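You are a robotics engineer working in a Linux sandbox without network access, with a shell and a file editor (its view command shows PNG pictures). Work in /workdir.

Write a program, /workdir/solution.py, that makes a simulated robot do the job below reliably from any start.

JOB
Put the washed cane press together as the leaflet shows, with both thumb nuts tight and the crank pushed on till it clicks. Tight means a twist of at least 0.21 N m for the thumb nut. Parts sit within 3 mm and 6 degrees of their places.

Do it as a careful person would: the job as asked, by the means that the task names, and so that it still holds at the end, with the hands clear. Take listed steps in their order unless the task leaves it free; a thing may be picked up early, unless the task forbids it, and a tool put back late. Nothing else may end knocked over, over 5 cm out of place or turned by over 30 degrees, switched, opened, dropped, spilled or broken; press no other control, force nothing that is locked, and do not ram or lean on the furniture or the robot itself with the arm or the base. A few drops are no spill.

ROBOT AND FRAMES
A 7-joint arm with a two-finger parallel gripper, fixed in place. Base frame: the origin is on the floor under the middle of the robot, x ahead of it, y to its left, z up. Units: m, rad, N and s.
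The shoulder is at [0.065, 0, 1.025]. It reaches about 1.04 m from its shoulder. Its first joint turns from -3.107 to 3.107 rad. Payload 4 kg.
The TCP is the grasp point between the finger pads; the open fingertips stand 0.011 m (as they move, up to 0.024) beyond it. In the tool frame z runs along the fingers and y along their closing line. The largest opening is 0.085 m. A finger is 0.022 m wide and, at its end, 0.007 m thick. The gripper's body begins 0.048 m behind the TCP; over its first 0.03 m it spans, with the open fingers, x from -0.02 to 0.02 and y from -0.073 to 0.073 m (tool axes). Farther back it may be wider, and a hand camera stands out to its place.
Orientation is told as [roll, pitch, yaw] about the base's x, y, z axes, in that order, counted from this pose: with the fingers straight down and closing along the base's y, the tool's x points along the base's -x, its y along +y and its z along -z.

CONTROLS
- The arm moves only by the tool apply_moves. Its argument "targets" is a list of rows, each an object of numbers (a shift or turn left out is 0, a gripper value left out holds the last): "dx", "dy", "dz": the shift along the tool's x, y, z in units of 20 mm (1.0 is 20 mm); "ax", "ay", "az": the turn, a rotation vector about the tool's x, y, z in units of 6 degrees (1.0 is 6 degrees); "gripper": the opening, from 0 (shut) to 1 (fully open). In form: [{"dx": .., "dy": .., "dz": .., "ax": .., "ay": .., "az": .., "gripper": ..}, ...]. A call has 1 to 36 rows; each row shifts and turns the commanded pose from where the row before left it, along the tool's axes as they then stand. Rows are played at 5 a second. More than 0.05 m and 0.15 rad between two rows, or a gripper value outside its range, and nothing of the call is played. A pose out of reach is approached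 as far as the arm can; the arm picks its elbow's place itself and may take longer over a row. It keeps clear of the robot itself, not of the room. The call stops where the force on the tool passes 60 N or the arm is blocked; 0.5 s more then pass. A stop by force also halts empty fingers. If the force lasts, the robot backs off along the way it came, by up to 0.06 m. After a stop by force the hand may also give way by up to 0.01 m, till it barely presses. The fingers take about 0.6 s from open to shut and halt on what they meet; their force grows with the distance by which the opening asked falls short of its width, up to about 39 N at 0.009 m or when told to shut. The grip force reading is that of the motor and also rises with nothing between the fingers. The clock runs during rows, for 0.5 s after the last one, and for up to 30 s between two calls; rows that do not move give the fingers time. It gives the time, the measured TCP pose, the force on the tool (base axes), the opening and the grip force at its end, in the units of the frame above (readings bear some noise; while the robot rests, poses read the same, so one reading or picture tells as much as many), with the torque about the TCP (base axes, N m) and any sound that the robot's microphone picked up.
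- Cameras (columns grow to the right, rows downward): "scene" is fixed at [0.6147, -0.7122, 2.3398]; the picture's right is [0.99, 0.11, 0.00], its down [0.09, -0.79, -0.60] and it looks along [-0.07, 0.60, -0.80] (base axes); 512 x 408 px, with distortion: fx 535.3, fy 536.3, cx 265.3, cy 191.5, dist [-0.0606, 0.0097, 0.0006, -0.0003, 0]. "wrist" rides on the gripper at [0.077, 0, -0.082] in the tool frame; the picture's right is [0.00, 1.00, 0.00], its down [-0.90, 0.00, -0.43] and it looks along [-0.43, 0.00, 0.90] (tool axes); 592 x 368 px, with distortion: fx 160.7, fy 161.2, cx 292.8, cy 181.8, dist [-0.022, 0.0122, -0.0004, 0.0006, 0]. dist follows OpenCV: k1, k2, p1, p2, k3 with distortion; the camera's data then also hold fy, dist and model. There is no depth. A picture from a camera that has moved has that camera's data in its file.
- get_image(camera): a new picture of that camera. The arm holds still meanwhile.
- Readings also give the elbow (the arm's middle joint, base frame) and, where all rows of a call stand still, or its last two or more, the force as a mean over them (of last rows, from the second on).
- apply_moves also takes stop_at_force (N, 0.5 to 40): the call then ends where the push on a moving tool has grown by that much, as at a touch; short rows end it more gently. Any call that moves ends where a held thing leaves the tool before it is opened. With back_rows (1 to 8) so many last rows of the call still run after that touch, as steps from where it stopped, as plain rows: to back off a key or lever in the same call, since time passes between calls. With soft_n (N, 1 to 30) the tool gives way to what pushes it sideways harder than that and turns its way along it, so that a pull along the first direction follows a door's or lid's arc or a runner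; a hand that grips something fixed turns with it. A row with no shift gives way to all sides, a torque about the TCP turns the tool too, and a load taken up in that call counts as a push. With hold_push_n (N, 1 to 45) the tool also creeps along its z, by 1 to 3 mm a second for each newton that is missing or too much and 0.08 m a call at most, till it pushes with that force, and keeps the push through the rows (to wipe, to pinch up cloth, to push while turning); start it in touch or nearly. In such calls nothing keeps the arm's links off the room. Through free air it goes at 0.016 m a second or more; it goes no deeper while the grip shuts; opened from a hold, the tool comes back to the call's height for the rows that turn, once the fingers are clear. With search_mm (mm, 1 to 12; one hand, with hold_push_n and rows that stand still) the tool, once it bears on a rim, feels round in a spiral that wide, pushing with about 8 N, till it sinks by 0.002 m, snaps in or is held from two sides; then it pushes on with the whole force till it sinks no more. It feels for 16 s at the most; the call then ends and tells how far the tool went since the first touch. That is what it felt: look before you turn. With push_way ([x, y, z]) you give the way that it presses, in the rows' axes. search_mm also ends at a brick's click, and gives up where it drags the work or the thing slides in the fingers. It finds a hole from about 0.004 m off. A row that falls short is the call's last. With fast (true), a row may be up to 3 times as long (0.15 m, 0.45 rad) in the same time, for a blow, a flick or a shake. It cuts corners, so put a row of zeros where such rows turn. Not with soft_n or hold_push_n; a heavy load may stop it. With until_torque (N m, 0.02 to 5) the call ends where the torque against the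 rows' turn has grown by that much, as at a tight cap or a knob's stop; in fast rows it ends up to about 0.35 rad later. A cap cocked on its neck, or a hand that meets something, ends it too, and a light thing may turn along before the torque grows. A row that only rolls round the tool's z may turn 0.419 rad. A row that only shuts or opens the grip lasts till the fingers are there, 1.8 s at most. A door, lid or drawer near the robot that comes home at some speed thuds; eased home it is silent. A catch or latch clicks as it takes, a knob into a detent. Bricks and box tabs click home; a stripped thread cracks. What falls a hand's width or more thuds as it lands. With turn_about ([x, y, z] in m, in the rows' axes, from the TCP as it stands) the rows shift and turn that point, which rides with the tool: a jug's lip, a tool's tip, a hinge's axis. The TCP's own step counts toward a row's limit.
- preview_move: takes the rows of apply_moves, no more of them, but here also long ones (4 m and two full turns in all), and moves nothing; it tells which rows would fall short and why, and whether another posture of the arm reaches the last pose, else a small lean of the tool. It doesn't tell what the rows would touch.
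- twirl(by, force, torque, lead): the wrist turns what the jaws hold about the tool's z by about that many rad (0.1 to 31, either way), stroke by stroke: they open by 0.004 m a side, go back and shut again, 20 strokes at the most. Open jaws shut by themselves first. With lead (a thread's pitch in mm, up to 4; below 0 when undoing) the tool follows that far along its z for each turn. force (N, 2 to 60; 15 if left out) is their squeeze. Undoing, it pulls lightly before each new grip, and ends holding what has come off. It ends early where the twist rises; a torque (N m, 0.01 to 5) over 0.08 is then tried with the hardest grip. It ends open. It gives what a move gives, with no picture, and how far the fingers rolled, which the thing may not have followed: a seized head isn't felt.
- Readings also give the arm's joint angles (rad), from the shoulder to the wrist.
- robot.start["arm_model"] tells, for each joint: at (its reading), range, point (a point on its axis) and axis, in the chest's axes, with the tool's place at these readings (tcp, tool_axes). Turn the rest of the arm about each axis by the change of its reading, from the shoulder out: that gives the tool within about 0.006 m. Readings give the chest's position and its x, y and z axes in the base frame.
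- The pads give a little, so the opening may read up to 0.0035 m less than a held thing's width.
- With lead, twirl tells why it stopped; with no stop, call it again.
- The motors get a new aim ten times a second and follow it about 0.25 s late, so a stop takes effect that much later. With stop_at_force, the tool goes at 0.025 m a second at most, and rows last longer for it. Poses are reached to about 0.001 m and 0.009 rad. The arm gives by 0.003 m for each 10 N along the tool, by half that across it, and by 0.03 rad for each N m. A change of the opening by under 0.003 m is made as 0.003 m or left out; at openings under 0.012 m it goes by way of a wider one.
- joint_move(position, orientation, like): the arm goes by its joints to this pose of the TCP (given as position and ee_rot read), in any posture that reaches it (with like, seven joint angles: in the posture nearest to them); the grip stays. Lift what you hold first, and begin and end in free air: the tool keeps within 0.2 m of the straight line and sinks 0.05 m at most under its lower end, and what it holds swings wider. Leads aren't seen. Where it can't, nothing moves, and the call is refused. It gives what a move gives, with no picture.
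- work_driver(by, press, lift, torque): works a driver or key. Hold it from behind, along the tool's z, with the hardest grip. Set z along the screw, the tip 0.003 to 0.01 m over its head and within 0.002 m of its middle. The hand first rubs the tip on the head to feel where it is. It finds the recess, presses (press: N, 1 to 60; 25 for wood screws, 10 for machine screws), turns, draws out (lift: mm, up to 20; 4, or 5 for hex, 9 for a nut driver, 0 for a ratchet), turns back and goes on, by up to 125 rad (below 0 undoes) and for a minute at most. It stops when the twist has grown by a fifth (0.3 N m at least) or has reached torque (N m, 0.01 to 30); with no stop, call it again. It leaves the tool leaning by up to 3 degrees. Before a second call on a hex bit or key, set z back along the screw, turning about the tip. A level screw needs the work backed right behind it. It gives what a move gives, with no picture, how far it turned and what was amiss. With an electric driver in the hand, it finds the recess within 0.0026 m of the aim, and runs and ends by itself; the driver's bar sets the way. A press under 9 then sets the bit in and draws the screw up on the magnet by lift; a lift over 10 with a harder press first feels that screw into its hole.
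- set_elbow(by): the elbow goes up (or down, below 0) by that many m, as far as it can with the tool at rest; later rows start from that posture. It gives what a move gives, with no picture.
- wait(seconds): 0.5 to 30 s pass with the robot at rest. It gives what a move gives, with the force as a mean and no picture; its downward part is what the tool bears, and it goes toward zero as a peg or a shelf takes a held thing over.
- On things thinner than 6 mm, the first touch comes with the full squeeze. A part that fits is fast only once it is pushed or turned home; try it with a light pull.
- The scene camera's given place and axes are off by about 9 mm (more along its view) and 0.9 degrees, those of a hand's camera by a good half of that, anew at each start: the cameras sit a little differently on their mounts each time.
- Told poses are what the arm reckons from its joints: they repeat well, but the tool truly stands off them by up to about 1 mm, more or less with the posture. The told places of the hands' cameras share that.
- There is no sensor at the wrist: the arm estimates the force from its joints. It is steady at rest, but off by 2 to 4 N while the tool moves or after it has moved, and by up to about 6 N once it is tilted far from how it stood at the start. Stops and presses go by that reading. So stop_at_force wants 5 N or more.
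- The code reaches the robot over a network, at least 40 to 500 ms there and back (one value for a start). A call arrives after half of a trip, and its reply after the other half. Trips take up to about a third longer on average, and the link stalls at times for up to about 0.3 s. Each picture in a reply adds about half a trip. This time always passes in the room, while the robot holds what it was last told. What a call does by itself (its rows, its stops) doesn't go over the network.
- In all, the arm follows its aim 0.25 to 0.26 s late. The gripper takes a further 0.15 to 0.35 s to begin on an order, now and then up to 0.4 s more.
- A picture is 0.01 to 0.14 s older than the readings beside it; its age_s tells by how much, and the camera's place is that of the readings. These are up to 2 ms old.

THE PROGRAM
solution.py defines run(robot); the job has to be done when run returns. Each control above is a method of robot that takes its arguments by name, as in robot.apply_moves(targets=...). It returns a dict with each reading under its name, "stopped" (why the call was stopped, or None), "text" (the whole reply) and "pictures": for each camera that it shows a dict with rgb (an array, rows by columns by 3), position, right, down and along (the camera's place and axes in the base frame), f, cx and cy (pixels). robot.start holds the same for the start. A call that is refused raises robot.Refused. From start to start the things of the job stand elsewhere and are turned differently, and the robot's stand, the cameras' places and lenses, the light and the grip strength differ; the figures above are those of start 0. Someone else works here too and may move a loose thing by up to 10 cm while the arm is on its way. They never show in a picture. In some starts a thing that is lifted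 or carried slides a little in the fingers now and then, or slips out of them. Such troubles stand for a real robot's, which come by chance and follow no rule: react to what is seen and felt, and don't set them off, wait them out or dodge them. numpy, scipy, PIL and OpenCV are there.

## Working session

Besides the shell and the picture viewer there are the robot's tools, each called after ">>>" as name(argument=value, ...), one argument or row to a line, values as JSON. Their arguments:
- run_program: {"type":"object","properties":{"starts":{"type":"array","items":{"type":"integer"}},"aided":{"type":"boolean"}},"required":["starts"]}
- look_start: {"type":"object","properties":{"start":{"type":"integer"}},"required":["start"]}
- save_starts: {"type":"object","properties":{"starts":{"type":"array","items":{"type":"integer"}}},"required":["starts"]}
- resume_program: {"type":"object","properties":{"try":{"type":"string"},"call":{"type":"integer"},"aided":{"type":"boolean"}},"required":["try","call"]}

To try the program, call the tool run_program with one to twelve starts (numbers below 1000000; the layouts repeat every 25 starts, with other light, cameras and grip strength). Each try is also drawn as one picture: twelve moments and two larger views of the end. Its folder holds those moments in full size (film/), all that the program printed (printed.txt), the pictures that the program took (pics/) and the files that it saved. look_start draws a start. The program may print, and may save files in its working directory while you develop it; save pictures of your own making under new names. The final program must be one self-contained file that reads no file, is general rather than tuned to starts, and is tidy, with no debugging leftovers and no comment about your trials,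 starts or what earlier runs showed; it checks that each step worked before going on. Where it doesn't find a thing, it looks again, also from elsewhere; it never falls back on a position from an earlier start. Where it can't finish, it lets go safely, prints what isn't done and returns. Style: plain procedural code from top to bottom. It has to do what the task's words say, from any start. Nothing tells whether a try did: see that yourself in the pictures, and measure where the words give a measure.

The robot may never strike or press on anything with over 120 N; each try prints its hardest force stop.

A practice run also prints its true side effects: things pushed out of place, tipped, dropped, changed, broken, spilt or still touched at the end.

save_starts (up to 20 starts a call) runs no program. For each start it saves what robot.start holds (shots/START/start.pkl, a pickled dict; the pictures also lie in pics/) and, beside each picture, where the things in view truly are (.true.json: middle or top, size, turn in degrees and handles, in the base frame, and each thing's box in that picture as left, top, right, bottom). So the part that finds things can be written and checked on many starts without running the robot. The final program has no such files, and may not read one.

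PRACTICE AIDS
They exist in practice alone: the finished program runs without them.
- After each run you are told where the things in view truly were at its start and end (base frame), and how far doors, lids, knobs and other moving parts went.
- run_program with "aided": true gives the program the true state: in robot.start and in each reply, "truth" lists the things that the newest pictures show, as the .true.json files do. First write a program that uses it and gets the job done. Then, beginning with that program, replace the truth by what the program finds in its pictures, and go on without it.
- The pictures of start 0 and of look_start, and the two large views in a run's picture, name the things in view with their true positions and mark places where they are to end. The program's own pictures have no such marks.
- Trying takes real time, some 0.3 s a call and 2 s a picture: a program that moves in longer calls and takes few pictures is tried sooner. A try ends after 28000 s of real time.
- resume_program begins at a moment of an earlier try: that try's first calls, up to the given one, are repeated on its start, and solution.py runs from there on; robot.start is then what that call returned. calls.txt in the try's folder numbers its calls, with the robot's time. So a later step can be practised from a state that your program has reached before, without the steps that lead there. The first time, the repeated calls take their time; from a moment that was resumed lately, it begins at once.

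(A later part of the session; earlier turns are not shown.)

```bash
cd /workdir && cat src/c_vision.py src/d_arm.py
```

```text
# ---------------------------------------------------------------- pictures

OPPONENT = np.array([[0.58, 0.58, 0.58], [1.4, -1.4, 0], [0.8, 0.8, -1.6]], np.float32)


def make_view(picture, tool=None, opening=None):
    """A picture with its camera's data; tool and opening are given for the hand camera."""
    axes = Rotation.from_matrix(np.column_stack([picture["right"], picture["down"], picture["along"]]))
    told = pose(picture["position"], axes.as_matrix())
    rgb = cv2.GaussianBlur(np.asarray(picture["rgb"], np.float32), (0, 0), 0.6)
    view = SimpleNamespace(rgb=rgb, camera=told, tool=tool, opening=opening, hand=[],
                           focal=np.array([picture["f"], picture.get("fy", picture["f"])]),
                           centre=np.array([picture["cx"], picture["cy"]]),
                           dist=np.array(picture.get("dist", np.zeros(5)), float))
    if tool is not None:
        view.camera = tool @ W.mount
        view.hand = [(hand_model(round(opening, 3), False), tool)]
    balance(view)
    return view


def balance(view):
    """Takes the camera's colour cast and brightness out of a picture, by the table's grey once that is known."""
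    grey = usual_grey(view.rgb)
    if view.tool is not None and W.grey is not None:
        grey = W.grey * min(grey.mean() / W.grey.mean(), 1.12)
    view.balanced = view.rgb / grey
    view.contrast = (view.balanced * 150) @ OPPONENT.T
    view.colours, view.field = {}, None


def usual_grey(rgb):
    """The middle of the picture's dull, fairly bright pixels."""
    spots = rgb[::3, ::3].reshape(-1, 3) + 1
    spots = spots[spots.min(1) > 0.8 * np.median(spots.min(1))]
    grey = np.median(spots, axis=0)
    for _ in range(3):
        tint = np.ptp(spots / grey, axis=1) / (spots / grey).mean(1)
        grey = np.median(spots[tint <= np.median(tint)], axis=0)
    return grey.astype(np.float32)


def ramp(value, low, high):
    return np.clip((value - low) / (high - low), 0, 1)


def colour_map(view, colour):
    """How well each pixel has this colour, from 0 to 1."""
    if colour not in view.colours:
        r, g, b = np.moveaxis(view.balanced, 2, 0) + 0.03
        top, low = np.maximum(np.maximum(r, g), b), np.minimum(np.minimum(r, g), b)
        strength = (top - low) / top
        hue = (g - b) / np.maximum(r - b, 0.02)
        warm = ramp(strength, 0.2, 0.35) * ramp(r / top, 0.9, 0.98)
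        view.colours[colour] = {
            "green": lambda: ramp(g / np.maximum(r, b), 1.08, 1.2),
            "red": lambda: warm * ramp(hue, 0.24, 0.14) * ramp(r / g, 1.4, 1.7),
            "brown": lambda: warm * ramp(hue, 0.08, 0.16) * ramp(hue, 0.5, 0.4),
            "wood": lambda: warm * ramp(hue, 0.33, 0.43) * ramp(hue, 0.72, 0.62),
            "brass": lambda: warm * ramp(hue, 0.5, 0.6) * ramp(strength, 0.42, 0.58),
            "black": lambda: ramp(top, 0.68, 0.5) * ramp(strength, 0.35, 0.2),
            "steel": lambda: ramp(top, 0.3, 0.5) * ramp(strength, 0.3, 0.18),
        }[colour]().astype(np.float32)
    return view.colours[colour]


def pixels(view, points, camera=None):
    seen = carry(inv(view.camera if camera is None else camera), points)
    depth = np.maximum(seen[..., 2], 1e-3)
    x, y = seen[..., 0] / depth, seen[..., 1] / depth
    k1, k2, p1, p2, k3 = view.dist
    r = np.minimum(x * x + y * y, 6)
    gain = 1 + r * (k1 + r * (k2 + r * k3))
    return np.stack([x * gain + 2 * p1 * x * y + p2 * (r + 2 * x * x),
                     y * gain + p1 * (r + 2 * y * y) + 2 * p2 * x * y], -1) * view.focal + view.centre


def sample(image, spots):
    spots = np.clip(spots, -1e4, 1e4).astype(np.float32)
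    return cv2.remap(image, spots[..., 0], spots[..., 1], cv2.INTER_LINEAR, borderMode=cv2.BORDER_REPLICATE)


def in_sight(view, points, blockers):
    """Which points lie inside the picture with neither the hand nor a blocker in front of them."""
    spots = pixels(view, points)
    shown = ((spots > 3) & (spots < np.array(view.rgb.shape[1::-1]) - 4)).all(1)
    shown &= (points - view.camera[:3, 3]) @ view.camera[:3, 2] > 0.01
    for model, T in view.hand + list(blockers):
        if shown.any():
            back = inv(T)
            shown[shown] = ~is_hidden(model, carry(back, view.camera[:3, 3]), carry(back, points[shown]))
    return shown


def outline(view, model, T, blockers=()):
    """The edge points that show: in model axes, in the picture, their normals there, and their weights."""
    eye = carry(inv(T), view.camera[:3, 3])
    facing = (model.normals * (eye - model.points)[:, None]).sum(2) > 0
    shown = np.flatnonzero((facing[:, 0] != facing[:, 1]) | (facing[:, 0] & model.sharp))
    shown = shown[in_sight(view, carry(T, model.points[shown]), [(model, T), *blockers])]
    points = model.points[shown]
    spots = pixels(view, carry(T, points))
    run = pixels(view, carry(T, points + model.along[shown] * model.length[shown, None])) - spots
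    size = norm(run, axis=1) + 1e-9
    return points, spots, run[:, ::-1] * [1, -1] / size[:, None], np.minimum(size, 4)


def edges_near(view, spots, normals, reach):
    """For each spot the offset along its normal to the likeliest edge, and that edge's clearness."""
    steps = np.arange(-np.ceil(2 * reach) - 2, np.ceil(2 * reach) + 3) / 2
    line = spots[:, None] + steps[:, None] * normals[:, None]
    along = (normals[:, ::-1] * [1, -1])[:, None]
    profile = sum(sample(view.contrast, line + k * along) for k in (-1.2, 0, 1.2)) / 3
    slope = norm(profile[:, 2:] - profile[:, :-2], axis=2)
    left, mid, right = slope[:, :-2], slope[:, 1:-1], slope[:, 2:]
    peak = (mid >= left) & (mid > right)
    offset = np.where(peak, steps[2:-2] + 0.25 * (left - right) / np.minimum(left - 2 * mid + right, -1e-6), 0)
    clear = peak * mid ** 2 / (mid ** 2 + 80)
    best = (np.sqrt(mid) * clear * np.exp(-2 * (offset / reach) ** 2)).argmax(1)
    rows = np.arange(len(spots))
    return offset[rows, best], clear[rows, best]


def fit_edges(sights_at, slack, reaches):
    """Least squares of model edges on picture edges.

    sights_at(x) lists (view, camera pose, model, model pose, blockers) for the unknowns x, which start at zero
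    and are expected to stay within about slack. Returns x.
    """
    x = np.zeros(len(slack))
    free = np.flatnonzero(slack)
    stiffness = 1 / np.square(np.asarray(slack)[free])
    for reach in reaches:
        marks = []
        for view, camera, model, T, blockers in sights_at(x):
            view.camera = camera
            points, spots, normals, weights = outline(view, model, T, blockers)
            offsets, clear = edges_near(view, spots, normals, reach) if len(points) else (weights, weights)
            marks.append((points, spots + normals * offsets[:, None], normals, weights * clear))

        def misses(at):
            return np.concatenate([((pixels(view, carry(T, points), camera) - spots) * normals).sum(1)
                                   for (view, camera, _, T, _), (points, spots, normals, _) in zip(sights_at(at), marks)])

        miss = misses(x)
        slopes = np.column_stack([(misses(x + 1e-5 * np.eye(len(x))[k]) - miss) / 1e-5 for k in free])
        weights = np.concatenate([mark[3] for mark in marks]) / 4
        step = np.zeros(len(free))
        for _ in range(5):
            trust = slopes.T * (weights / (1 + ((miss + slopes @ step) / (0.25 * reach)) ** 2))
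            step = -np.linalg.solve(trust @ slopes + np.diag(stiffness), trust @ miss + stiffness * x[free])
        x[free] += step
    return x


def edge_support(views, model, T, blockers=()):
    """The share of the outline that lies on an edge in the pictures, and the outline's length in pixels."""
    found = total = 0
    for view in views:
        points, spots, normals, weights = outline(view, model, T, blockers)
        if len(points):
            offsets, clear = edges_near(view, spots, normals, 2.5)
            found += (weights * clear * np.exp(-offsets ** 2)).sum()
            total += weights.sum()
    return found / max(total, 20), total


def refine(views, model, T, slack, blockers=(), reaches=(3, 2, 1.5, 1.5), axes=np.eye(3), about=None):
    """The pose near T that fits best. slack: expected shifts and turns along and about the given axes."""
    about = carry(T, model.middle) if about is None else about

    def moved(x):
        return nudged(T, np.concatenate([axes @ x[:3], axes @ x[3:]]), about)

    def sights_at(x):
        at = moved(x)
        return [(view, view.camera, model, at, blockers) for view in views]

    return moved(fit_edges(sights_at, slack, reaches))


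def edge_field(contrast, blur):
    """Edge directions as doubled angles, so that both sides of a line count alike and clutter cancels."""
    smooth = cv2.GaussianBlur(contrast, (0, 0), blur)
    gx, gy = (cv2.Sobel(smooth, cv2.CV_32F, *order) * blur / 4 for order in ((1, 0), (0, 1)))
    xx, yy, xy = (gx * gx).sum(2), (gy * gy).sum(2), (gx * gy).sum(2)
    return np.dstack([xx - yy, 2 * xy]) / (xx + yy + 60)[..., None]


def slide(views, model, T, shifts, blockers=()):
    """How well the outline would lie on edges after each of these small shifts."""
    score, total = np.zeros(len(shifts)), 0
    for view in views:
        points, _, normals, weights = outline(view, model, T, blockers)
        if len(points):
            if view.field is None:
                view.field = edge_field(view.contrast, 0.7)
            some = slice(None, None, 1 + len(points) // 120)
            doubled = np.column_stack([normals[:, 0] ** 2 - normals[:, 1] ** 2, 2 * normals[:, 0] * normals[:, 1]])
            field = sample(view.field, pixels(view, carry(T, points[some]) + shifts[:, None]))
            score += (field * doubled[some]).sum(2) @ weights[some] * weights.sum() / weights[some].sum()
            total += weights.sum()
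    return score / max(total, 20)


def shift_grid(span, step, first=X, second=Y):
    steps = np.arange(-round(span / step), round(span / step) + 1) * step
    return np.array([a * first + b * second for a, b in product(steps, steps)])


def best_fit(views, model, starts, shifts, slack, blockers=(), keep=3, **how):
    """Slides the model from each start pose, refines the most promising and returns the best supported."""
    tried = []
    for T in starts:
        score = slide(views, model, T, shifts, blockers)
        tried.append((score.max(), pose(shifts[score.argmax()]) @ T))
    tried.sort(key=lambda pair: -pair[0])
    fits = [refine(views, model, T, slack, blockers, **how) for _, T in tried[:keep]]
    return max(fits, key=lambda T: edge_support(views, model, T, blockers)[0])


# ---------------------------------------------------------------- the arm

SHOULDER = np.array([0.06, 0, 1.025])
UPPER_ARM, FOREARM, WRIST, LONGEST = 0.4208, 0.3143, 0.3095, 0.728
DOWN = np.diag([-1.0, 1, -1])
FLIP = np.diag([-1.0, -1, 1])


class Setback(Exception):
    """A move that did not work out, and may work when tried afresh."""


class NoWay(Setback):
    """A move that was not begun, since no free way was found for it."""


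def bearing(place):
    return np.arctan2(place[1] - SHOULDER[1], place[0] - SHOULDER[0])


def heading(angle):
    return np.array([np.cos(angle), np.sin(angle), 0])


def upright(place, yaw):
    """The tool pointing down, with its camera on the side that yaw points to."""
    return pose(place, Rotation.from_rotvec((yaw + PI) * Z).as_matrix() @ DOWN)


def posture(T):
    """Joint angles that reach T with the elbow straight up, or None."""
    wrist = T[:3, 3] - WRIST * T[:3, 2] - SHOULDER
    out = np.hypot(wrist[0], wrist[1])
    span = np.hypot(out, wrist[2])
    if not 0.25 < span < LONGEST or out < 0.14:
        return None
    swing = np.arctan2(wrist[1], wrist[0])
    elbow = np.arccos((span ** 2 - UPPER_ARM ** 2 - FOREARM ** 2) / (2 * UPPER_ARM * FOREARM))
    lift = np.arctan2(out, wrist[2]) - np.arctan2(FOREARM * np.sin(elbow), UPPER_ARM + FOREARM * np.cos(elbow))
    ahead, cos, sin = heading(swing), np.cos(lift + elbow), np.sin(lift + elbow)
    rest = np.array([cos * ahead - sin * Z, [-ahead[1], ahead[0], 0], sin * ahead + cos * Z]) @ T[:3, :3] @ FLIP
    side = 1 if rest[0, 2] > 0 else -1
    twist, roll = np.arctan2(side * rest[1, 2], side * rest[0, 2]), np.arctan2(side * rest[2, 1], -side * rest[2, 0])
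    bend = side * np.arccos(np.clip(rest[2, 2], -1, 1))
    return np.array([swing, lift, 0, elbow, -twist, bend, -roll]) if abs(bend) < 1.99 and abs(roll) < 2.97 else None


def tool_at(joints):
    T = pose(SHOULDER, joints[0] * Z) @ spin(joints[1] * Y) @ pose(UPPER_ARM * Z, -joints[2] * Z)
    T = T @ spin(joints[3] * Y) @ pose(FOREARM * Z, -joints[4] * Z) @ spin(joints[5] * Y)
    return T @ pose(WRIST * Z, -joints[6] * Z) @ spin(FLIP)


def within_reach(T):
    """T, drawn toward the shoulder's axis as far as the arm's length and the wrist's bend ask."""
    inward = -heading(bearing(T[:3, 3] - WRIST * T[:3, 2]))
    drawn = T.copy()
    for _ in range(70):
        if posture(drawn) is not None:
            return drawn
        drawn[:3, 3] += 0.004 * inward
    return T


def note(reply):
    W.reply = reply
    W.tool = pose(reply["position"], Rotation.from_euler("xyz", reply["ee_rot"]).as_matrix() @ DOWN)
    W.opening = reply["opening"]
    W.knocks += "passed its limit" in str(reply["stopped"])
    W.clicked |= any(sound in str(reply.get("heard")) for sound in ("click", "snap"))
    if W.held and (W.opening < 0.5 * W.grip.width or "left the tool" in str(reply["stopped"])):
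        thing, W.held = W.held, None
        thing.pose, thing.lost_at = None, carry(W.tool @ W.in_hand, MODELS[thing.kind].middle)
        raise Setback(f"the {thing.kind} left the fingers")
    return reply


def between(A, B, share):
    return pose(A[:3, 3] + share * (B[:3, 3] - A[:3, 3]), A[:3, :3]) @ spin(share * turn_of(inv(A) @ B))


def line(A, B, step, turn=0.12):
    """Evenly spaced poses after A, up to B."""
    distance, angle = apart(A, B)
    count = int(np.ceil(max(distance / step, angle / turn, 1)))
    return [between(A, B, (k + 1) / count) for k in range(count)]


def play(poses, **options):
    """Moves the tool through the poses; tells whether it got to the end."""
    rows = []
    for A, B in zip([W.tool] + poses, poses):
        step = inv(A) @ B
        values = [*step[:3, 3] / 0.02, *turn_of(step) / np.radians(6)]
        rows.append(dict(zip(("dx", "dy", "dz", "ax", "ay", "az"), map(float, values))))
    for k in range(0, len(rows), 36):
        if note(W.robot.apply_moves(targets=rows[k:k + 36], **options))["stopped"]:
            return False
    return True


def move(poses):
    """Moves through free air."""
    if not play(poses):
        raise Setback(W.reply["stopped"])


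def go(goal, step=0.03):
    move(line(W.tool, goal, step))


def set_fingers(opening):
    rows = [{"gripper": float(np.clip(opening / FULL_OPEN, 0, 1))}] + [{"dz": 0.0}] * 3
    return note(W.robot.apply_moves(targets=rows))


def swing_to(T):
    """Goes to T by the joints; where the robot finds no way of its own, row by row along the same arc."""
    angles, joints = Rotation.from_matrix(T[:3, :3] @ DOWN).as_euler("xyz"), posture(T)
    try:
        if note(W.robot.joint_move(position=T[:3, 3].tolist(), orientation=angles.tolist(), like=joints.tolist()))["stopped"]:
            raise Setback(W.reply["stopped"])
    except W.robot.Refused:
        way = [W.tool] + [tool_at(q) for q in np.linspace(W.reply["joint angles"], joints, 12)[1:-1]] + [T]
        move([step for A, B in zip(way, way[1:]) for step in line(A, B, 0.03)])
        go(T)


def settle(goal):
    """Goes to a nearby pose in free air and takes out what the arm falls short by."""
    for _ in range(3):
        go(goal, 0.01)
        distance, angle = apart(W.tool, goal)
        if distance < 0.0006 and angle < 0.006:
            return


def press(way, force, rows=3, **options):
    """Pushes along a direction (base axes) with a steady force."""
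    return note(W.robot.apply_moves(targets=[{"dz": 0.0}] * rows, hold_push_n=force,
                                    push_way=(way @ W.tool[:3, :3]).tolist(), **options))


def look():
    note(W.robot.wait(seconds=0.5))
    return make_view(W.robot.get_image(camera="wrist")["pictures"]["wrist"], W.tool, W.opening)
```

```bash
cd /workdir && cat src/e_find.py src/f_plan.py
```

```text
# ---------------------------------------------------------------- finding things on the table

CELL = 0.004
GRID = np.moveaxis(np.mgrid[-0.25:1.0:CELL, -0.9:1.0:CELL], 0, -1)
LEVEL = np.zeros(3)


def looks(colour, solids, falls=(), lies=(LEVEL,), lift=0.0):
    """How a thing shows: its colour and the solids that have it, the turns in which it may lie after a fall,
    those in which it is laid out, and how high its usual support is."""
    return SimpleNamespace(colour=colour, solids=solids, lies=lies, rests=(*lies, *falls), lift=lift)


LOOKS = {
    "yoke": looks("green", [0], (PI * X, (PI - 0.615) * X), (LEVEL, 0.565 * X, -0.565 * X)),
    "strainer": looks("red", [0, 1, 2, 3, 4], (PI / 2 * X, PI / 2 * Y)),
    "crank": looks("brown", [2], (PI * X,)),
    "pan": looks("steel", [0]),
    "pressure roller": looks("black", [0], lift=0.009),
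    "drive roller": looks("steel", [0], lift=0.009),
    "block": looks("brass", [0, 1, 2], (PI / 2 * X, PI / 2 * Y)),
    "nut": looks("black", [0], (PI * X, PI / 2 * X)),
    "cradle": looks("wood", [0]),
    "yoke rest": looks("wood", [0]),
    "frame": looks("green", [0]),
    "leaflet": looks("steel", [0]),
}


def yawed(model, T, angle):
    return nudged(T, np.r_[0, 0, 0, 0, 0, angle], carry(T, model.middle))


def period_of(model, T):
    """The yaw after which a thing that lies so looks the same again; zero if it is round."""
    for angle, period in ((0.5, 0), (PI, PI)):
        if depths(model, carry(inv(T) @ yawed(model, T, angle), model.points[::3])).min(1).max() < 0.003:
            return period
    return 2 * PI


def lying(kind, turn, spot=(0, 0), yaw=0.0):
    """The pose of a thing that lies on the table, turned so, with its middle over the spot."""
    model, T = MODELS[kind], spin(yaw * Z) @ spin(turn)
    foot = carry(T, model.corners)[:, 2].min()
    return pose([*(spot - carry(T, model.middle)[:2]), W.table - foot]) @ T


def top_view(views, height, blockers):
    """The pictures laid out on a level plane, averaged over those that show each spot."""
    points = np.dstack([GRID, np.full(GRID.shape[:2], height)])
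    coarse = cv2.resize(points, None, fx=1 / 3, fy=1 / 3)
    total, weights = 1e-3, 1e-3
    for view in views:
        shown = in_sight(view, coarse.reshape(-1, 3), blockers).reshape(coarse.shape[:2]).astype(np.float32)
        shown = cv2.resize(cv2.erode(shown, np.ones((3, 3))), points.shape[1::-1])
        weight = (shown / np.square(points - view.camera[:3, 3]).sum(2) ** 2)[..., None]
        total, weights = total + weight * sample(view.balanced, pixels(view, points)), weights + weight
    balanced = (total / weights).astype(np.float32)
    return SimpleNamespace(balanced=balanced, colours={}, field=edge_field(150 * balanced @ OPPONENT.T, 0.8))


def footprint(solids, T, origin, shape):
    """The cells that the solids cover, seen from above; origin is the place of the first cell."""
    mask = np.zeros(shape, np.uint8)
    for corners in solids:
        spots = (carry(T, corners)[:, :2] - origin)[:, ::-1] / CELL * 16
        cv2.fillConvexPoly(mask, cv2.convexHull(spots.round().astype(np.int32)), 255, cv2.LINE_AA, 4)
    return mask.astype(np.float32) / 255


def likely_spots(top, kind, turn, allowed, count):
    """The poses at which the thing's colour and outline match the top view best."""
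    model, shows = MODELS[kind], LOOKS[kind]
    half = int(model.radius / CELL) + 4
    yaws = np.arange(0, max(period_of(model, spin(turn)) - 0.01, 0.01), min(0.008 / model.radius, 0.3))
    scores = []
    for yaw in yaws:
        place = (lying(kind, turn, yaw=yaw), -half * CELL, (2 * half + 1,) * 2)
        whole, tinted = footprint(model.solids, *place), footprint([model.solids[k] for k in shows.solids], *place)
        edges = edge_field(np.dstack([whole * 200] * 3), 0.8)
        colours = tinted / tinted.sum()
        if shows.colour != "steel":
            ring = cv2.dilate(whole, np.ones((7, 7))) - cv2.dilate(whole, np.ones((3, 3)))
            colours -= 0.7 * ring / ring.sum()
        scores.append(cv2.filter2D(colour_map(top, shows.colour), -1, colours) + 1.5 * sum(
            cv2.filter2D(top.field[..., k], -1, edges[..., k]) for k in (0, 1)) / norm(edges, axis=2).sum())
    best, which, found = np.max(scores, 0) * allowed, np.argmax(scores, 0), []
    for _ in range(count):
        cell = np.unravel_index(best.argmax(), best.shape)
        found.append(lying(kind, turn, GRID[cell], yaws[which[cell]]))
        best[norm(GRID - GRID[cell], axis=2) < max(0.02, 0.4 * model.radius)] = 0
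    return found


@lru_cache
def other_solids(kind):
    """Models of those solids of a thing that need not have its colour."""
    return [make_model([corners / MM], 50) for k, corners in enumerate(MODELS[kind].solids) if k not in LOOKS[kind].solids]


def colour_fill(views, kind, T, blockers):
    """How well the thing's inside has its colour in the pictures."""
    shows, blockers = LOOKS[kind], [*blockers, *((model, T) for model in other_solids(kind))]
    mixer = np.random.default_rng(0)
    points = carry(T, np.vstack([0.2 * corners.mean(0) + 0.8 * mixer.dirichlet([1.5 / len(corners)] * len(corners), 60) @ corners
                                 for corners in (MODELS[kind].solids[k] for k in shows.solids)]))
    values = [sample(colour_map(view, shows.colour), pixels(view, points)[None])[0][in_sight(view, points, blockers)]
              for view in views]
    return np.concatenate(values + [[0]]).mean()


def likeness(views, kind, T, blockers=()):
    return edge_support(views, MODELS[kind], T, blockers)[0] * (0.3 + 0.7 * colour_fill(views, kind, T, blockers))


def best_views(views, kind, T, blockers, count):
    points = carry(T, MODELS[kind].points[::5])
    return sorted(views, key=lambda view: -in_sight(view, points, blockers).mean() ** 2
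                  / norm(points.mean(0) - view.camera[:3, 3]))[:count]


def fit_near(views, kind, T, blockers, askew, span=0.01, twist=0.12):
    """The best pose of a lying thing near T; also tried end for end, where only details tell its ends apart.
    One that is askew may lie on something else, at any height and tilt."""
    model = MODELS[kind]
    period = period_of(model, T)
    squarish = kind == "block"
    twists = np.arange(-7, 9) * PI / 16 if squarish else {0, -twist, twist}
    starts = [yawed(model, T, a + b) for a in twists for b in np.arange(0, period - 0.1, PI)] or [T]
    rise = 0.005 if askew else 0.003 if kind == "yoke" or LOOKS[kind].lift else 0.0007
    tilt = 0.1 if askew else 0.05 if kind == "yoke" else 0
    slack = [0.005, 0.005, rise, tilt, tilt, 0.15 * (period > 0)]
    return best_fit(views, model, starts, shift_grid(span, 0.0015), slack, blockers, 6 if squarish else 3)


def solid_things(*but):
    """Model and pose of all that stands on the table or in the press."""
    return [(MODELS[thing.kind], thing.pose) for thing in W.things
            if thing.pose is not None and thing is not W.held and all(thing is not other for other in but)]


def middle_of(thing):
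    return carry(thing.pose, MODELS[thing.kind].middle)


def search(views, things, strayed, near=None):
    """Looks for these things in the pictures, anywhere in reach or only round a place, and sets their poses.
    Things that have strayed may have tipped over or landed on something."""
    tops = {}
    region = (norm(GRID - SHOULDER[:2], axis=2) > 0.18) & (norm(GRID - SHOULDER[:2], axis=2) < 0.95)
    region &= norm(GRID - W.frame[:2, 3], axis=2) < 0.75 if near is None else norm(GRID - near[:2], axis=2) < 0.18
    for thing in things:
        thing.pose = None
    for thing in things:
        kind, shows, blockers = thing.kind, LOOKS[thing.kind], solid_things()
        height = 0.03 if MODELS[kind].half[2] > 0.0135 else 0.012
        if height not in tops:
            tops[height] = top_view(views, W.table + height, blockers)
        free = region.astype(np.float32)
        for other in W.things:
            colours = (shows.colour, LOOKS[other.kind].colour)
            if other.pose is not None and other is not W.held and (colours[0] == colours[1] if strayed else "wood" not in colours):
                free *= 1 - footprint(MODELS[other.kind].solids, other.pose, GRID[0, 0], free.shape)
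        count = 10 if shows.colour == "steel" else 4      # steel is as grey as much else
        spots = [likely_spots(tops[height], kind, turn, free, count) for turn in (shows.rests if strayed else shows.lies)]
        supports = {(shows.lift, False), (0, False), (0.01, True)} if strayed else {(shows.lift, False)}
        bulk = solid_things(*(other for other in W.things if LOOKS[other.kind].colour == "wood"))
        thing.score = 0.3
        for rank in zip(*spots):
            for T, (lift, askew) in product(rank, supports):
                clearest = best_views(views, kind, T, blockers, 4)
                T = fit_near(clearest, kind, pose(lift * Z) @ T, blockers, askew)
                score = likeness(clearest, kind, T, blockers) - 0.05 * askew
                if score > thing.score and not (strayed and clearance(MODELS[kind], [T], bulk) < -0.005):
                    thing.score, thing.pose, thing.askew = score, T, askew
            if thing.score > 0.45:
                break


# ---------------------------------------------------------------- grips and ways

def pinch(point, closing, width, bite, room=16, cost=0.0, way=-Z):
    """A place to hold a part (mm): the point between the pads, their closing line, the part's width there,
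    how far beyond the point the fingers may reach along their way, and how much wider they open."""
    return SimpleNamespace(point=np.array(point) * MM, closing=closing, width=width * MM, bite=bite * MM,
                           opening=min((width + room) * MM, FULL_OPEN), cost=cost, way=way)


def roller_pinches():
    return [pinch((0, 0, 0), np.cos(a) * Y + np.sin(a) * Z, 48, 12 - 14 * abs(a), 14, abs(a),
                  np.sin(a) * Y - np.cos(a) * Z) for a in (0, 0.2, -0.2, 0.35, -0.35)]


def from_both_ends(pinches, middle):
    """The pinches, and the same from the other side of the level plane at this height (mm)."""
    return pinches + [SimpleNamespace(**{**vars(spot), "point": spot.point + 2 * (middle * MM - spot.point[2]) * Z, "way": Z})
                      for spot in pinches]


def from_the_side(point, closing, width, bite):
    """Pinches for a part that has tipped over."""
    return [pinch(point, closing, width, bite, 14, 0.5, side * np.cross(closing, Z)) for side in (1, -1)]


PINCHES = {
    "pan": [pinch((0, -83.7, 22), Y, 2.7, 14, 22), pinch((0, -83.7, 22), Y, 2.7, 8, 16, 0.4),
            pinch((0, -28.8, 14), Y, 2.5, 8, 22, 1),
            pinch((45, 0, 22), X, 2.7, 14, 22, 1), pinch((-45, 0, 22), X, 2.7, 14, 22, 1)],
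    "strainer": [pinch((0, 0, 44), Y, 6, 12), pinch((0, 0, 44), X, 22, 12, cost=0.1)]
    + from_the_side((0, 0, 40), X, 22, 10) + from_the_side((0, 0, 40), Y, 6, 10),
    "drive roller": roller_pinches(),
    "block": from_both_ends([pinch((0, 0, 27), X, 23, 7.5, 14), pinch((0, 0, 24), Y, 28, 8, 14, 1)], 18.5)
    + from_the_side((0, 0, 18.5), X, 23, 8) + from_the_side((0, 0, 18.5), Y, 28, 8),
    "pressure roller": roller_pinches(),
    "yoke": [pinch((0, 0, 22), Y, 14, 11), pinch((0, 0, 22), X, 43, 11, cost=0.1)]
    + [pinch((0, 32 * side, 3.75), Z, 7.5, 12, 14, 1, -side * Y) for side in (1, -1)]
    + [pinch((55 * side, 0, -13), X, 10, 10, 14, 1, Z) for side in (1, -1)],
    "nut": from_both_ends([pinch((0, 0, 11), heading(k * PI / 6), 31.5, 7, 14) for k in range(6)], 9.5)
    + from_the_side((0, 0, 11), X, 31.5, 9),
    "crank": from_both_ends([pinch((x, 0, 0), Y, 26, 10.5, 14, 0.04 * (7 - x)) for x in (7, 5, 3, 1)]
                            + [pinch((50, 82, 0), Y, 25, 10, 14, 0.3)], 0),
}


@lru_cache
def grips_of(kind):
    """Each pinch with the camera on either side and with leans about the closing line; poses in the part's axes."""
    grips = []
    for spot, side, lean in product(PINCHES[kind], (1, -1), np.radians(np.arange(-48, 49, 6))):
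        along = Rotation.from_rotvec(lean * spot.closing).apply(spot.way)
        axes = np.column_stack([np.cross(side * spot.closing, along), side * spot.closing, along])
        depth = max((spot.bite - PAD_HALF * abs(np.sin(lean))) / np.cos(lean), 0.005)
        excess = depth * np.cos(lean) + PAD_HALF * abs(np.sin(lean)) - spot.bite
        aside = -excess / (axes[:, 0] @ spot.way) if lean else 0     # a leaning pad holds nearer to its lower corner
        tcp = spot.point + along * (depth - tip_of(spot.width)) + aside * axes[:, 0]
        grips.append(SimpleNamespace(**vars(spot), pose=pose(tcp, axes)))
    return grips


def lean_of(T):
    return np.arccos(np.clip(-T[2, 2], -1, 1))


def way_up(T, height):
    """Poses from T straight up to the height, drawn in where the arm's length asks."""
    rise = max(height - T[2, 3], 0)
    way = [within_reach(pose(h * Z) @ T) for h in np.linspace(0, rise, 2 + int(rise / 0.03))]
    crowding = 0.36 - norm(way[-1][:2, 3] - SHOULDER[:2])
    if crowding > 0:
        way += line(way[-1], pose(crowding * heading(bearing(way[-1][:3, 3]))) @ way[-1], 0.03)
    return way


def backed_off(T, distance, out=Z):
    """T moved in the plane of the pads, as nearly along the way out as that allows."""
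    way = out - out @ T[:3, 1] * T[:3, 1]
    return within_reach(pose(distance * way / norm(way)) @ T)


def clearance(model, poses, obstacles):
    """The least gap between a model at these poses and the obstacles or the table."""
    least = 0.03
    for T in poses:
        corners = carry(T, model.corners)
        least = min(least, corners[:, 2].min() - W.table + 0.002)
        for other, P in obstacles:
            others = carry(P, other.corners)
            if (corners.min(0) < others.max(0) + least).all() and (others.min(0) < corners.max(0) + least).all():
                least = min(least, gap(model, T, other, P))
        if least < 0:
            break
    return least


def strain(T):
    """How awkward a tool pose is for the arm; infinite where the arm can't work."""
    joints = posture(T) if lean_of(T) < 1.05 and abs(T[2, 1]) < 0.87 else None
    if joints is None or (T[:3, 3] - WRIST * T[:3, 2])[2] < W.table + 0.2:
        return np.inf
    outward = -T[:3, 2] @ heading(bearing(T[:3, 3]))
    return (lean_of(T) ** 2 + 2 * max(abs(joints[6]) - 2.4, 0) ** 2 + 2 * max(0.35 - abs(joints[5]), 0)
            + 2 * max(0.4 - joints[3], 0) + 0.02 * abs(joints[6]) + 2 * max(outward - 0.3, 0))


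def place(T, entry=0.02, out=Z, seat=False):
    """Where a part lies or is to go, and how far and which way it moves straight to come free from there."""
    return SimpleNamespace(pose=T, entry=entry, out=out, seat=seat)


def way_gap(spot, grip, kind, obstacles):
    """The least gap on the way between a place and carrying height, with the open hand or with the part in it."""
    T, model, hand = spot.pose @ grip.pose, MODELS[kind], hand_model(grip.opening)
    free = pose((spot.entry + 0.005) * spot.out) @ T
    way = [T, backed_off(T, 0.015, spot.out)] + way_up(backed_off(T, 0.03, spot.out), W.table + 0.31)
    if any(posture(step) is None for step in way + [free]):
        return -1
    least = 0.03
    for solid, poses, against, allowance in (
            (hand, [T, backed_off(T, 0.015), backed_off(T, 0.03)], [(model, spot.pose)], 0.003),
            (hand_model(grip.width), [T], obstacles, 0), (hand, way, obstacles, 0),
            (model, [step @ inv(grip.pose) for step in way_up(pose(0.01 * Z) @ free, W.table + 0.31)], obstacles, 0.003)):
        if least > 0:
            least = min(least, clearance(solid, poses, against) + allowance)
    return least


def cheapest_route(costs, seats):
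    """The (place, grip) pairs that lead from place 0 to a seat in at most three moves; costs[place, grip]."""
    to_go, moves = np.where(seats, 0, np.inf), {}
    for _ in range(3):
        arrivals = costs + to_go[:, None]
        totals = costs + arrivals.min(0) + 2
        for k in np.flatnonzero(totals.min(1) < to_go):
            grip = totals[k].argmin()
            to_go[k], moves[k] = totals[k, grip], (grip, arrivals[:, grip].argmin())
    route, k = [], 0
    while k in moves:
        grip, after = moves[k]
        route += [(k, grip), (after, grip)]
        k = after
    return route


def plan_move(thing, goals):
    """The easiest grip and the place to go next, on a route that ends at one of the goals that are seats."""
    obstacles, grips, places = solid_things(thing), grips_of(thing.kind), [place(thing.pose)] + goals
    costs = np.array([[grip.cost / 2 + strain(spot.pose @ grip.pose) for grip in grips] for spot in places])
    seats, checked = np.array([spot.seat for spot in places]), set()
    if thing.kind == "crank":       # it can only be pushed on straight when held by the hub
        costs[np.ix_(seats, [grip.point[1] > 0 for grip in grips])] = np.inf
    while route := cheapest_route(costs, seats):
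        fresh = [pair for pair in route if pair not in checked]
        if not fresh:
            return grips[route[0][1]], places[route[1][0]]
        k, g = fresh[0]
        least = way_gap(places[k], grips[g], thing.kind, obstacles)
        costs[k, g] += 150 * max(0.006 - least, 0) if least > 0.001 else np.inf
        checked.add((k, g))


def parking_places(thing, turns=None):
    """Poses on free stretches of the table where a part can be put down: turned so, or else as it can rest."""
    hull = ConvexHull(W.known_table).equations
    spots = GRID[::5, ::5].reshape(-1, 2)
    spots = spots[(spots @ hull[:, :2].T + hull[:, 2]).max(1) < -0.04]
    taken = np.vstack([carry(T, model.points[::4])[:, :2] for model, T in solid_things(thing)])
    room = np.array([norm(taken - spot, axis=1).min() for spot in spots]) - MODELS[thing.kind].radius
    merit = np.minimum(room, 0.06) - 0.25 * np.abs(norm(spots - SHOULDER[:2], axis=1) - 0.5)
    places = []
    for _ in range(2):
        best = merit.argmax()
        if room[best] > 0.005:
            places += [place(lying(thing.kind, turn, spots[best], yaw))
                       for turn in turns or LOOKS[thing.kind].rests for yaw in np.arange(12) * PI / 6]
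        merit[norm(spots - spots[best], axis=1) < 0.12] = -1
    return places


def load():
    """Model and pose, in the tool's axes, of the hand and of what it holds."""
    return [(hand_model(round(W.opening, 3)), np.eye(4))] + ([(MODELS[W.held.kind], W.in_hand)] if W.held else [])


def free_way_up(T, height):
    """The way straight up from T; where that would brush something, one that steps aside first."""
    def room(way):
        return min(clearance(model, [step @ P for step in way[1:]], solid_things()) for model, P in load())

    straight = way_up(T, height)
    if room(straight) > 0:
        return straight
    asides = [within_reach(pose(0.05 * heading(k * PI / 4)) @ T) for k in range(8)]
    best = max(([T] + line(T, aside, 0.005) + way_up(aside, height)[1:] for aside in asides), key=room)
    return best if room(best) > 0.002 else straight


def travel(goal):
    """Up, across by the joints at a height that clears the press and the leaflet, and down to the goal."""
    corners = np.vstack([carry(T, model.corners) for model, T in load()])
    tall = [(MODELS[thing.kind], thing.pose) for thing in all_of("leaflet") if thing.pose is not None]
    for height in W.table + np.arange(0.27, 0.5, 0.015):
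        up, down = free_way_up(W.tool, height), free_way_up(goal, height)
        start, end = posture(up[-1]), posture(down[-1])
        if end is None:
            continue
        start = np.array(W.reply["joint angles"]) if start is None else start
        across = [tool_at(q) for q in np.linspace(start, end, 15)]
        if (min(carry(T, corners)[:, 2].min() for T in across) > W.table + 0.25
                and min(clearance(model, [T @ P for T in across], tall) for model, P in load()) > 0.025):
            break
    else:
        raise NoWay("there is no free way across")
    if len(up) > 2 or W.tool[2, 3] < height - 0.002:
        move(up[1:])
    swing_to(down[-1])
    if apart(down[-1], goal)[0] > 0.002:
        move(down[-2::-1])
```

```bash
cd /workdir && cat src/g_work.py
```

```text
# ---------------------------------------------------------------- getting to know the table

USUAL_TABLE = 0.74
LEFTMOST = 1.55     # the farthest that the arm swings left to look round; beyond is the robot's mast
CAMERA_MOUNT = pose([0.0769, 0, -0.0815], [-0.3488, -0.349, 1.5428])
LOOSE_KINDS = ("yoke", "strainer", "crank", "pan", "pressure roller", "drive roller", "block", "block", "nut", "nut",
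               "cradle", "yoke rest")


def all_of(kind):
    return [thing for thing in W.things if thing.kind == kind]


def loose_things():
    return [thing for thing in W.things if not thing.fixed and thing is not W.held]


def lookout(angle, reach=0.6, height=0.3):
    return within_reach(upright([*(SHOULDER + reach * heading(angle))[:2], W.table + height], angle))


def frame_in(view):
    """The frame's pose from one picture, and how well its outline is supported there."""
    green = sum(cv2.blur(sample(colour_map(view, "green"), pixels(view, np.dstack(
        [GRID, np.full(GRID.shape[:2], W.table + h)]))), (31, 31)) for h in (0.01, 0.06, 0.11, 0.16))
    green *= (norm(GRID - SHOULDER[:2], axis=2) < 0.8) & (GRID[..., 0] > 0.1)
    spot = GRID[np.unravel_index(green.argmax(), green.shape)]
    starts = [pose([*spot, W.table], a * Z) for a in np.radians(np.arange(0, 360, 8))]
    T = best_fit([view], MODELS["frame"], starts, shift_grid(0.1, 0.004), [0.01, 0.01, 0.01, 0, 0, 0.05])
    return T, edge_support([view], MODELS["frame"], T)[0]


def calibrate(views):
    """Finds how the hand camera sits on its mount, and the frame's pose, from pictures that differ by a roll."""
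    pads, frame = pad_model(), MODELS["frame"]
    hand = SimpleNamespace(**vars(views[0]))
    hand.contrast = np.max([view.balanced for view in views], 0) * 150 @ OPPONENT.T
    hand.camera, hand.hand, hand.field = W.mount, [], None
    starts = [pose(z * Z) for z in np.arange(-0.011, 0.012, 0.002)]
    mount = inv(best_fit([hand], pads, starts, shift_grid(0.011, 0.001), [0.003] * 3 + [0] * 3)) @ W.mount
    for view in views:
        view.camera = view.tool @ mount
    starts = [nudged(W.frame, [0, 0, z, 0, 0, a], W.frame[:3, 3]) for z in (-0.01, 0, 0.01) for a in (-0.04, 0, 0.04)]
    first = best_fit(views, frame, starts, shift_grid(0.02, 0.002), [0.01] * 3 + [0, 0, 0.05])

    def sights_at(x):
        camera, T = mount @ pose(x[:3], x[3:6]), nudged(first, x[6:], first[:3, 3])
        return [(view, view.tool @ camera, frame, T, ()) for view in views] + [(hand, camera, pads, np.eye(4), ())]

    x = fit_edges(sights_at, [0.004] * 3 + [0.015] * 3 + [0.01] * 3 + [0.001, 0.001, 0.03], (4, 3, 3, 2, 2, 1.5, 1.5, 1.5))
    W.mount, W.frame = mount @ pose(x[:3], x[3:6]), nudged(first, x[6:], first[:3, 3])
    W.table, W.things[0].pose = W.frame[2, 3], W.frame
    for view in views:
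        view.camera = view.tool @ W.mount
    return min(edge_support(views, frame, W.frame)[0], edge_support([hand], pads, np.eye(4))[0])


def learn_grey(views):
    """Takes the table's colour from a ring round the frame."""
    square = shift_grid(0.18, 0.01)
    ring = carry(W.frame, square[norm(square, axis=1) > 0.16])
    W.grey = np.median(np.vstack([sample(view.rgb, pixels(view, ring)[None])[0][in_sight(view, ring, solid_things())]
                                  for view in views]), 0)
    for view in views:
        balance(view)


def find_frame(hint):
    """Finds the frame with the hand camera, trying the hinted direction first; returns the pictures taken over it."""
    for angle in (bearing(hint[:3, 3]), 0.5, -0.2, 1.1, -0.8):
        travel(lookout(angle, 0.5, 0.33))
        W.frame, support = frame_in(look())
        if support < 0.25:
            continue
        above = within_reach(upright(carry(W.frame, [0, -0.02, 0.3]), bearing(W.frame[:3, 3])))
        views = []
        for roll in (-1.35, -2.7, 0, 1.35, 2.7):
            swing_to(above @ spin(roll * Z))
            views.append(look())
        if calibrate(views) > 0.45:
            learn_grey(views)
            return views
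        W.mount, W.table, W.things[0].pose = CAMERA_MOUNT, USUAL_TABLE, None
    raise Setback("the press frame isn't to be seen")


def find_leaflet(scene, hint, views):
    """The leaflet's stand, which the hand has to keep clear of; hint is the frame as the scene picture has it."""
    model = MODELS["leaflet"]
    starts = [hint @ pose(0.3 * Y, a * Z) for a in np.radians(np.arange(-36, 37, 3))]
    T = best_fit([scene], model, starts, shift_grid(0.48, 0.008), [0.01, 0.01, 0.002, 0, 0, 0.05], keep=4)
    T = W.frame @ inv(hint) @ T
    views = best_views(views, "leaflet", T, [], 4)
    starts = [T @ spin(a * Z) for a in (-0.04, -0.02, 0, 0.02, 0.04)]
    T = best_fit(views, model, starts, shift_grid(0.04, 0.003), [0.01, 0.01, 0, 0, 0, 0.05])
    return T if edge_support(views, model, T)[0] > 0.35 else None


def sweep(offsets, reach=0.6):
    views = []
    for angle in np.unique(np.minimum(bearing(W.frame[:3, 3]) + np.array(offsets), LEFTMOST)):
        try:
            travel(lookout(angle, reach))
        except NoWay:
            continue
        views.append(look())
    return views


def survey():
    scene = make_view(W.robot.start["pictures"]["scene"])
    hint, _ = frame_in(scene)
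    views = find_frame(hint)
    all_of("leaflet")[0].pose = find_leaflet(scene, hint, views)
    views += sweep((-0.7, -0.35, 0.3, 0.6, 0.95))
    search(views, loose_things(), False)
    cradle, rollers = all_of("cradle")[0], all_of("drive roller") + all_of("pressure roller")
    if cradle.pose is None and all(roller.pose is not None for roller in rollers):      # it lies hidden under them
        cradle.pose = pose([*(rollers[0].pose + rollers[1].pose)[:2, 3] / 2, W.table], rollers[0].pose[:3, :3])
    W.known_table = np.vstack([carry(T, model.corners)[:, :2] for model, T in solid_things(*all_of("leaflet"))])


def look_for(things, near=None):
    """Looks for things that aren't where they were: first round the place where they were, then all over."""
    if near is not None:
        views = []
        for side in (-1.2, 1.2):
            travel(lookout(min(bearing(near), LEFTMOST), max(norm(near[:2] - SHOULDER[:2]), 0.36), 0.27) @ spin(side * Z))
            views.append(look())
        search(views, things, True, near)
    for reach in (0.6, 0.42):
        missing = [thing for thing in things if thing.pose is None]
        if missing:
            search(sweep((-1.1, -0.7, -0.35, 0, 0.35, 0.7, 1.1), reach), missing, True)


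def has_moved(view, thing):
    """Whether a picture that shows the thing's place plainly has no such thing there."""
    blockers = solid_things(thing)
    if in_sight(view, carry(thing.pose, MODELS[thing.kind].points[::5]), blockers).mean() < 0.6:
        return False
    T = fit_near([view], thing.kind, thing.pose, blockers, thing.askew, 0.004, 0)
    return likeness([view], thing.kind, T, blockers) < 0.25


# ---------------------------------------------------------------- handling

def see_held(view, in_the_open=True):
    """Measures how the held part sits between the pads, where it may have slid or swung; tells how clearly it shows."""
    kind, blockers = W.held.kind, solid_things()
    model, gripped, closing = MODELS[kind], view.tool @ W.gripped, view.tool[:3, 1]
    across = np.cross(closing, -Z) / norm(np.cross(closing, -Z))
    axes = np.column_stack([across, closing, np.cross(across, closing)])
    pads = carry(view.tool, (tip_of(W.opening) - 0.01) * Z)
    start, sinks = (gripped, np.arange(0, 0.009, 0.0005)) if in_the_open else (view.tool @ W.in_hand, [0])
    T = best_fit([view], model, [start], np.outer(sinks, axes[:, 2]), [0.0003, 0.0005, 0.001, 0.005, 0.02, 0.01],
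                 blockers, axes=axes, about=pads)
    support, length = edge_support([view], model, T, blockers)
    if support < 0.52 and in_the_open:
        rolls = np.arange(-12, 13) * 0.07 if kind == "crank" else [0]
        starts = [nudged(gripped @ spin(roll * X), np.r_[0, 0, 0, swing * closing], pads)
                  for swing in np.arange(-12, 13) * 0.06 for roll in rolls]
        shifts = shift_grid(0.009, 0.0015, across, axes[:, 2]) + 0.004 * axes[:, 2]
        slid = best_fit([view], model, starts, shifts, [0.002, 0.0005, 0.002, 0.05 if kind == "crank" else 0.01, 0.05, 0.02],
                        blockers, keep=5, axes=axes, about=pads)
        share, extent = edge_support([view], model, slid, blockers)
        if share > max(support + 0.1, 0.42) and share * extent > 1.15 * support * length:
            T, support, length, W.gripped = slid, share, extent, inv(view.tool) @ slid
    if support > 0.3 and length > 50:
        W.in_hand = inv(view.tool) @ T
    return support


def present_grip():
    return SimpleNamespace(**{**vars(W.grip), "pose": inv(W.in_hand)})


def see_frame(view):
    """The frame's pose as this picture has it, which cancels the arm's small errors at this posture."""
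    blockers = solid_things(W.things[0]) + ([(MODELS[W.held.kind], view.tool @ W.in_hand)] if W.held else [])
    return refine([view], MODELS["frame"], W.frame, [0.001, 0.001, 0.0005, 0, 0, 0.002], blockers, (2, 1.5, 1.5))


def close_in(thing, grip):
    """Brings the open hand just over the thing and measures it; tells whether all round it is as planned."""
    planned, views = thing.pose, []
    travel(backed_off(thing.pose @ grip.pose, 0.1))
    set_fingers(grip.opening)
    for distance in (0.04, 0.035):
        views.append(look())
        spot, blockers = middle_of(thing), solid_things(thing)
        thing.pose = fit_near(views, thing.kind, thing.pose, blockers, thing.askew, 0.008, 0.05)
        gone = [thing] if likeness(views[-1:], thing.kind, thing.pose, blockers) < 0.3 else []
        gone += [other for other in loose_things() if other is not thing and other.pose is not None and len(views) == 1
                 and norm((middle_of(other) - spot)[:2]) < 0.16 + MODELS[other.kind].radius and has_moved(views[-1], other)]
        if gone:
            look_for(gone, np.mean([middle_of(other) for other in gone], 0))
            return False
        distance_off, angle_off = apart(planned, thing.pose)
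        if distance_off > 0.006 or angle_off > 0.15:
            return False
        settle(backed_off(thing.pose @ grip.pose, distance))
    return True


def take(thing, seats):
    """Picks the thing up; returns the place that this grip can bring it to."""
    for _ in range(5):
        if thing.pose is None:
            look_for([thing], thing.lost_at)
        if thing.pose is None:
            raise Setback(f"the {thing.kind} isn't to be seen")
        plan = plan_move(thing, seats) or plan_move(thing, seats + parking_places(thing))
        if plan is None:
            raise NoWay(f"there is no grip on the {thing.kind} as it lies")
        grip, goal = plan
        if close_in(thing, grip):
            break
    else:
        raise Setback(f"the {thing.kind} isn't seen clearly")
    if not play(line(W.tool, thing.pose @ grip.pose, 0.005), stop_at_force=10):
        raise Setback(f"the fingers met something over the {thing.kind}")
    set_fingers(0)
    if abs(W.opening - grip.width) > min(0.003, 0.5 * grip.width):
        raise Setback(f"the fingers did not close on the {thing.kind} as meant")
    W.held, W.grip, W.in_hand = thing, grip, inv(W.tool) @ thing.pose
    W.in_hand[1, 3] -= carry(W.in_hand, grip.point)[1]
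    W.gripped = W.in_hand
    go(within_reach(pose(0.04 * Z) @ W.tool), 0.01)
    see_held(look())
    return goal


def aim(goal, distance):
    """Holds the part this far short of its place, by fresh pictures; returns the place as these have it."""
    for _ in range(2):
        view = look()
        if see_held(view) < 0.2 and goal.seat:
            raise Setback(f"the {W.held.kind} has turned in the fingers")
        if goal.seat and way_gap(goal, present_grip(), W.held.kind, solid_things()) < -0.002:
            raise Setback(f"the {W.held.kind} has slid too far in the fingers")
        target = see_frame(view) @ inv(W.frame) @ goal.pose if goal.seat else goal.pose
        settle(pose(distance * goal.out) @ target @ inv(W.in_hand))
    return target


def short_of(target, out):
    """How far the held part still is from the target, along the way out."""
    middle = MODELS[W.held.kind].middle
    return (carry(W.tool @ W.in_hand, middle) - carry(target, middle)) @ out


def advance(target, out):
    """Moves the held part straight in till it touches something."""
    left = short_of(target, out)
    home = pose(-left * out) @ W.tool
    legs = line(W.tool, pose(0.005 * out) @ home, 0.04) if left > 0.006 else []
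    if all(play(line(W.tool, leg, 0.004), stop_at_force=9) for leg in legs):
        play(line(W.tool, pose(-0.008 * out) @ home, 0.001), stop_at_force=6)


def misfit(kind, T, target):
    """How far the part's middle is from its place, and by what angle it is turned from it."""
    middle = MODELS[kind].middle
    return norm(carry(T, middle) - carry(target, middle)), apart(T, target)[1]


def put(goal):
    """Sets the held part into its place, feeling for the way in where it catches; returns the place as seen."""
    travel(within_reach(pose((goal.entry + 0.015) * goal.out) @ goal.pose @ inv(W.in_hand)))
    height = goal.entry + 0.005
    leeway = 0.002 if W.held.kind == "pan" else 0.005      # the ribs that the pan may land on are low
    for _ in range(4):
        target = aim(goal, height)
        advance(target, goal.out)
        if goal.seat and short_of(target, goal.out) > leeway:
            press(-goal.out, 8, search_mm=4)
            advance(target, goal.out)
        see_held(look(), False)
        distance, angle = misfit(W.held.kind, W.tool @ W.in_hand, target)
        if short_of(target, goal.out) < leeway and distance < 0.007 and angle < 0.12 or not goal.seat:
            return target
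        go(pose((height - short_of(target, goal.out)) * goal.out) @ W.tool, 0.005)
    raise Setback(f"the {W.held.kind} doesn't go into its place")


def let_go():
    W.held.pose, W.held = W.tool @ W.in_hand, None
    set_fingers(W.grip.opening)


def park(goal):
    """Lays the held part on the table and backs off."""
    thing = W.held
    put(goal)
    let_go()
    thing.pose, thing.askew = goal.pose, False
    go(backed_off(W.tool, 0.035), 0.01)


def shows_seated(views, thing, target):
    """Whether the pictures show the part in its place rather than somewhere near it; also notes where it is."""
    model, blockers = MODELS[thing.kind], solid_things(thing)
    home = refine(views, model, target, [0.0008] * 3 + [0.012] * 3, blockers)
    shifts = np.vstack([shift_grid(0.008, 0.002) + h * Z for h in np.arange(0, 0.013, 0.002)])
    starts = [target] if thing.pose is None else [target, thing.pose]
    near = best_fit(views, model, starts, shifts, [0.003] * 3 + [0.05] * 3, blockers)
    at_home, nearby = (edge_support(views, model, T, blockers)[0] for T in (home, near))
    thing.pose = None if max(at_home, nearby) < 0.33 else near if nearby > at_home + 0.12 else home
    thing.lost_at, thing.askew = carry(target, model.middle), True
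    return thing.pose is not None and all(np.less(misfit(thing.kind, thing.pose, target), (0.0028, 0.09)))


def views_round(place):
    """Pictures of a place in the press from above, with the camera on three sides."""
    views = []
    for side in (-1.6, 0, 1.6):
        travel(within_reach(upright([*place[:2], W.table + 0.27], bearing(place) + side)))
        views.append(look())
    return views


def is_seated(thing, target):
    """Checks from just above that the part is in its place, and in doubt from other sides too."""
    views = [look()]
    return shows_seated(views, thing, target) or shows_seated(views + views_round(target[:3, 3]), thing, target)
```

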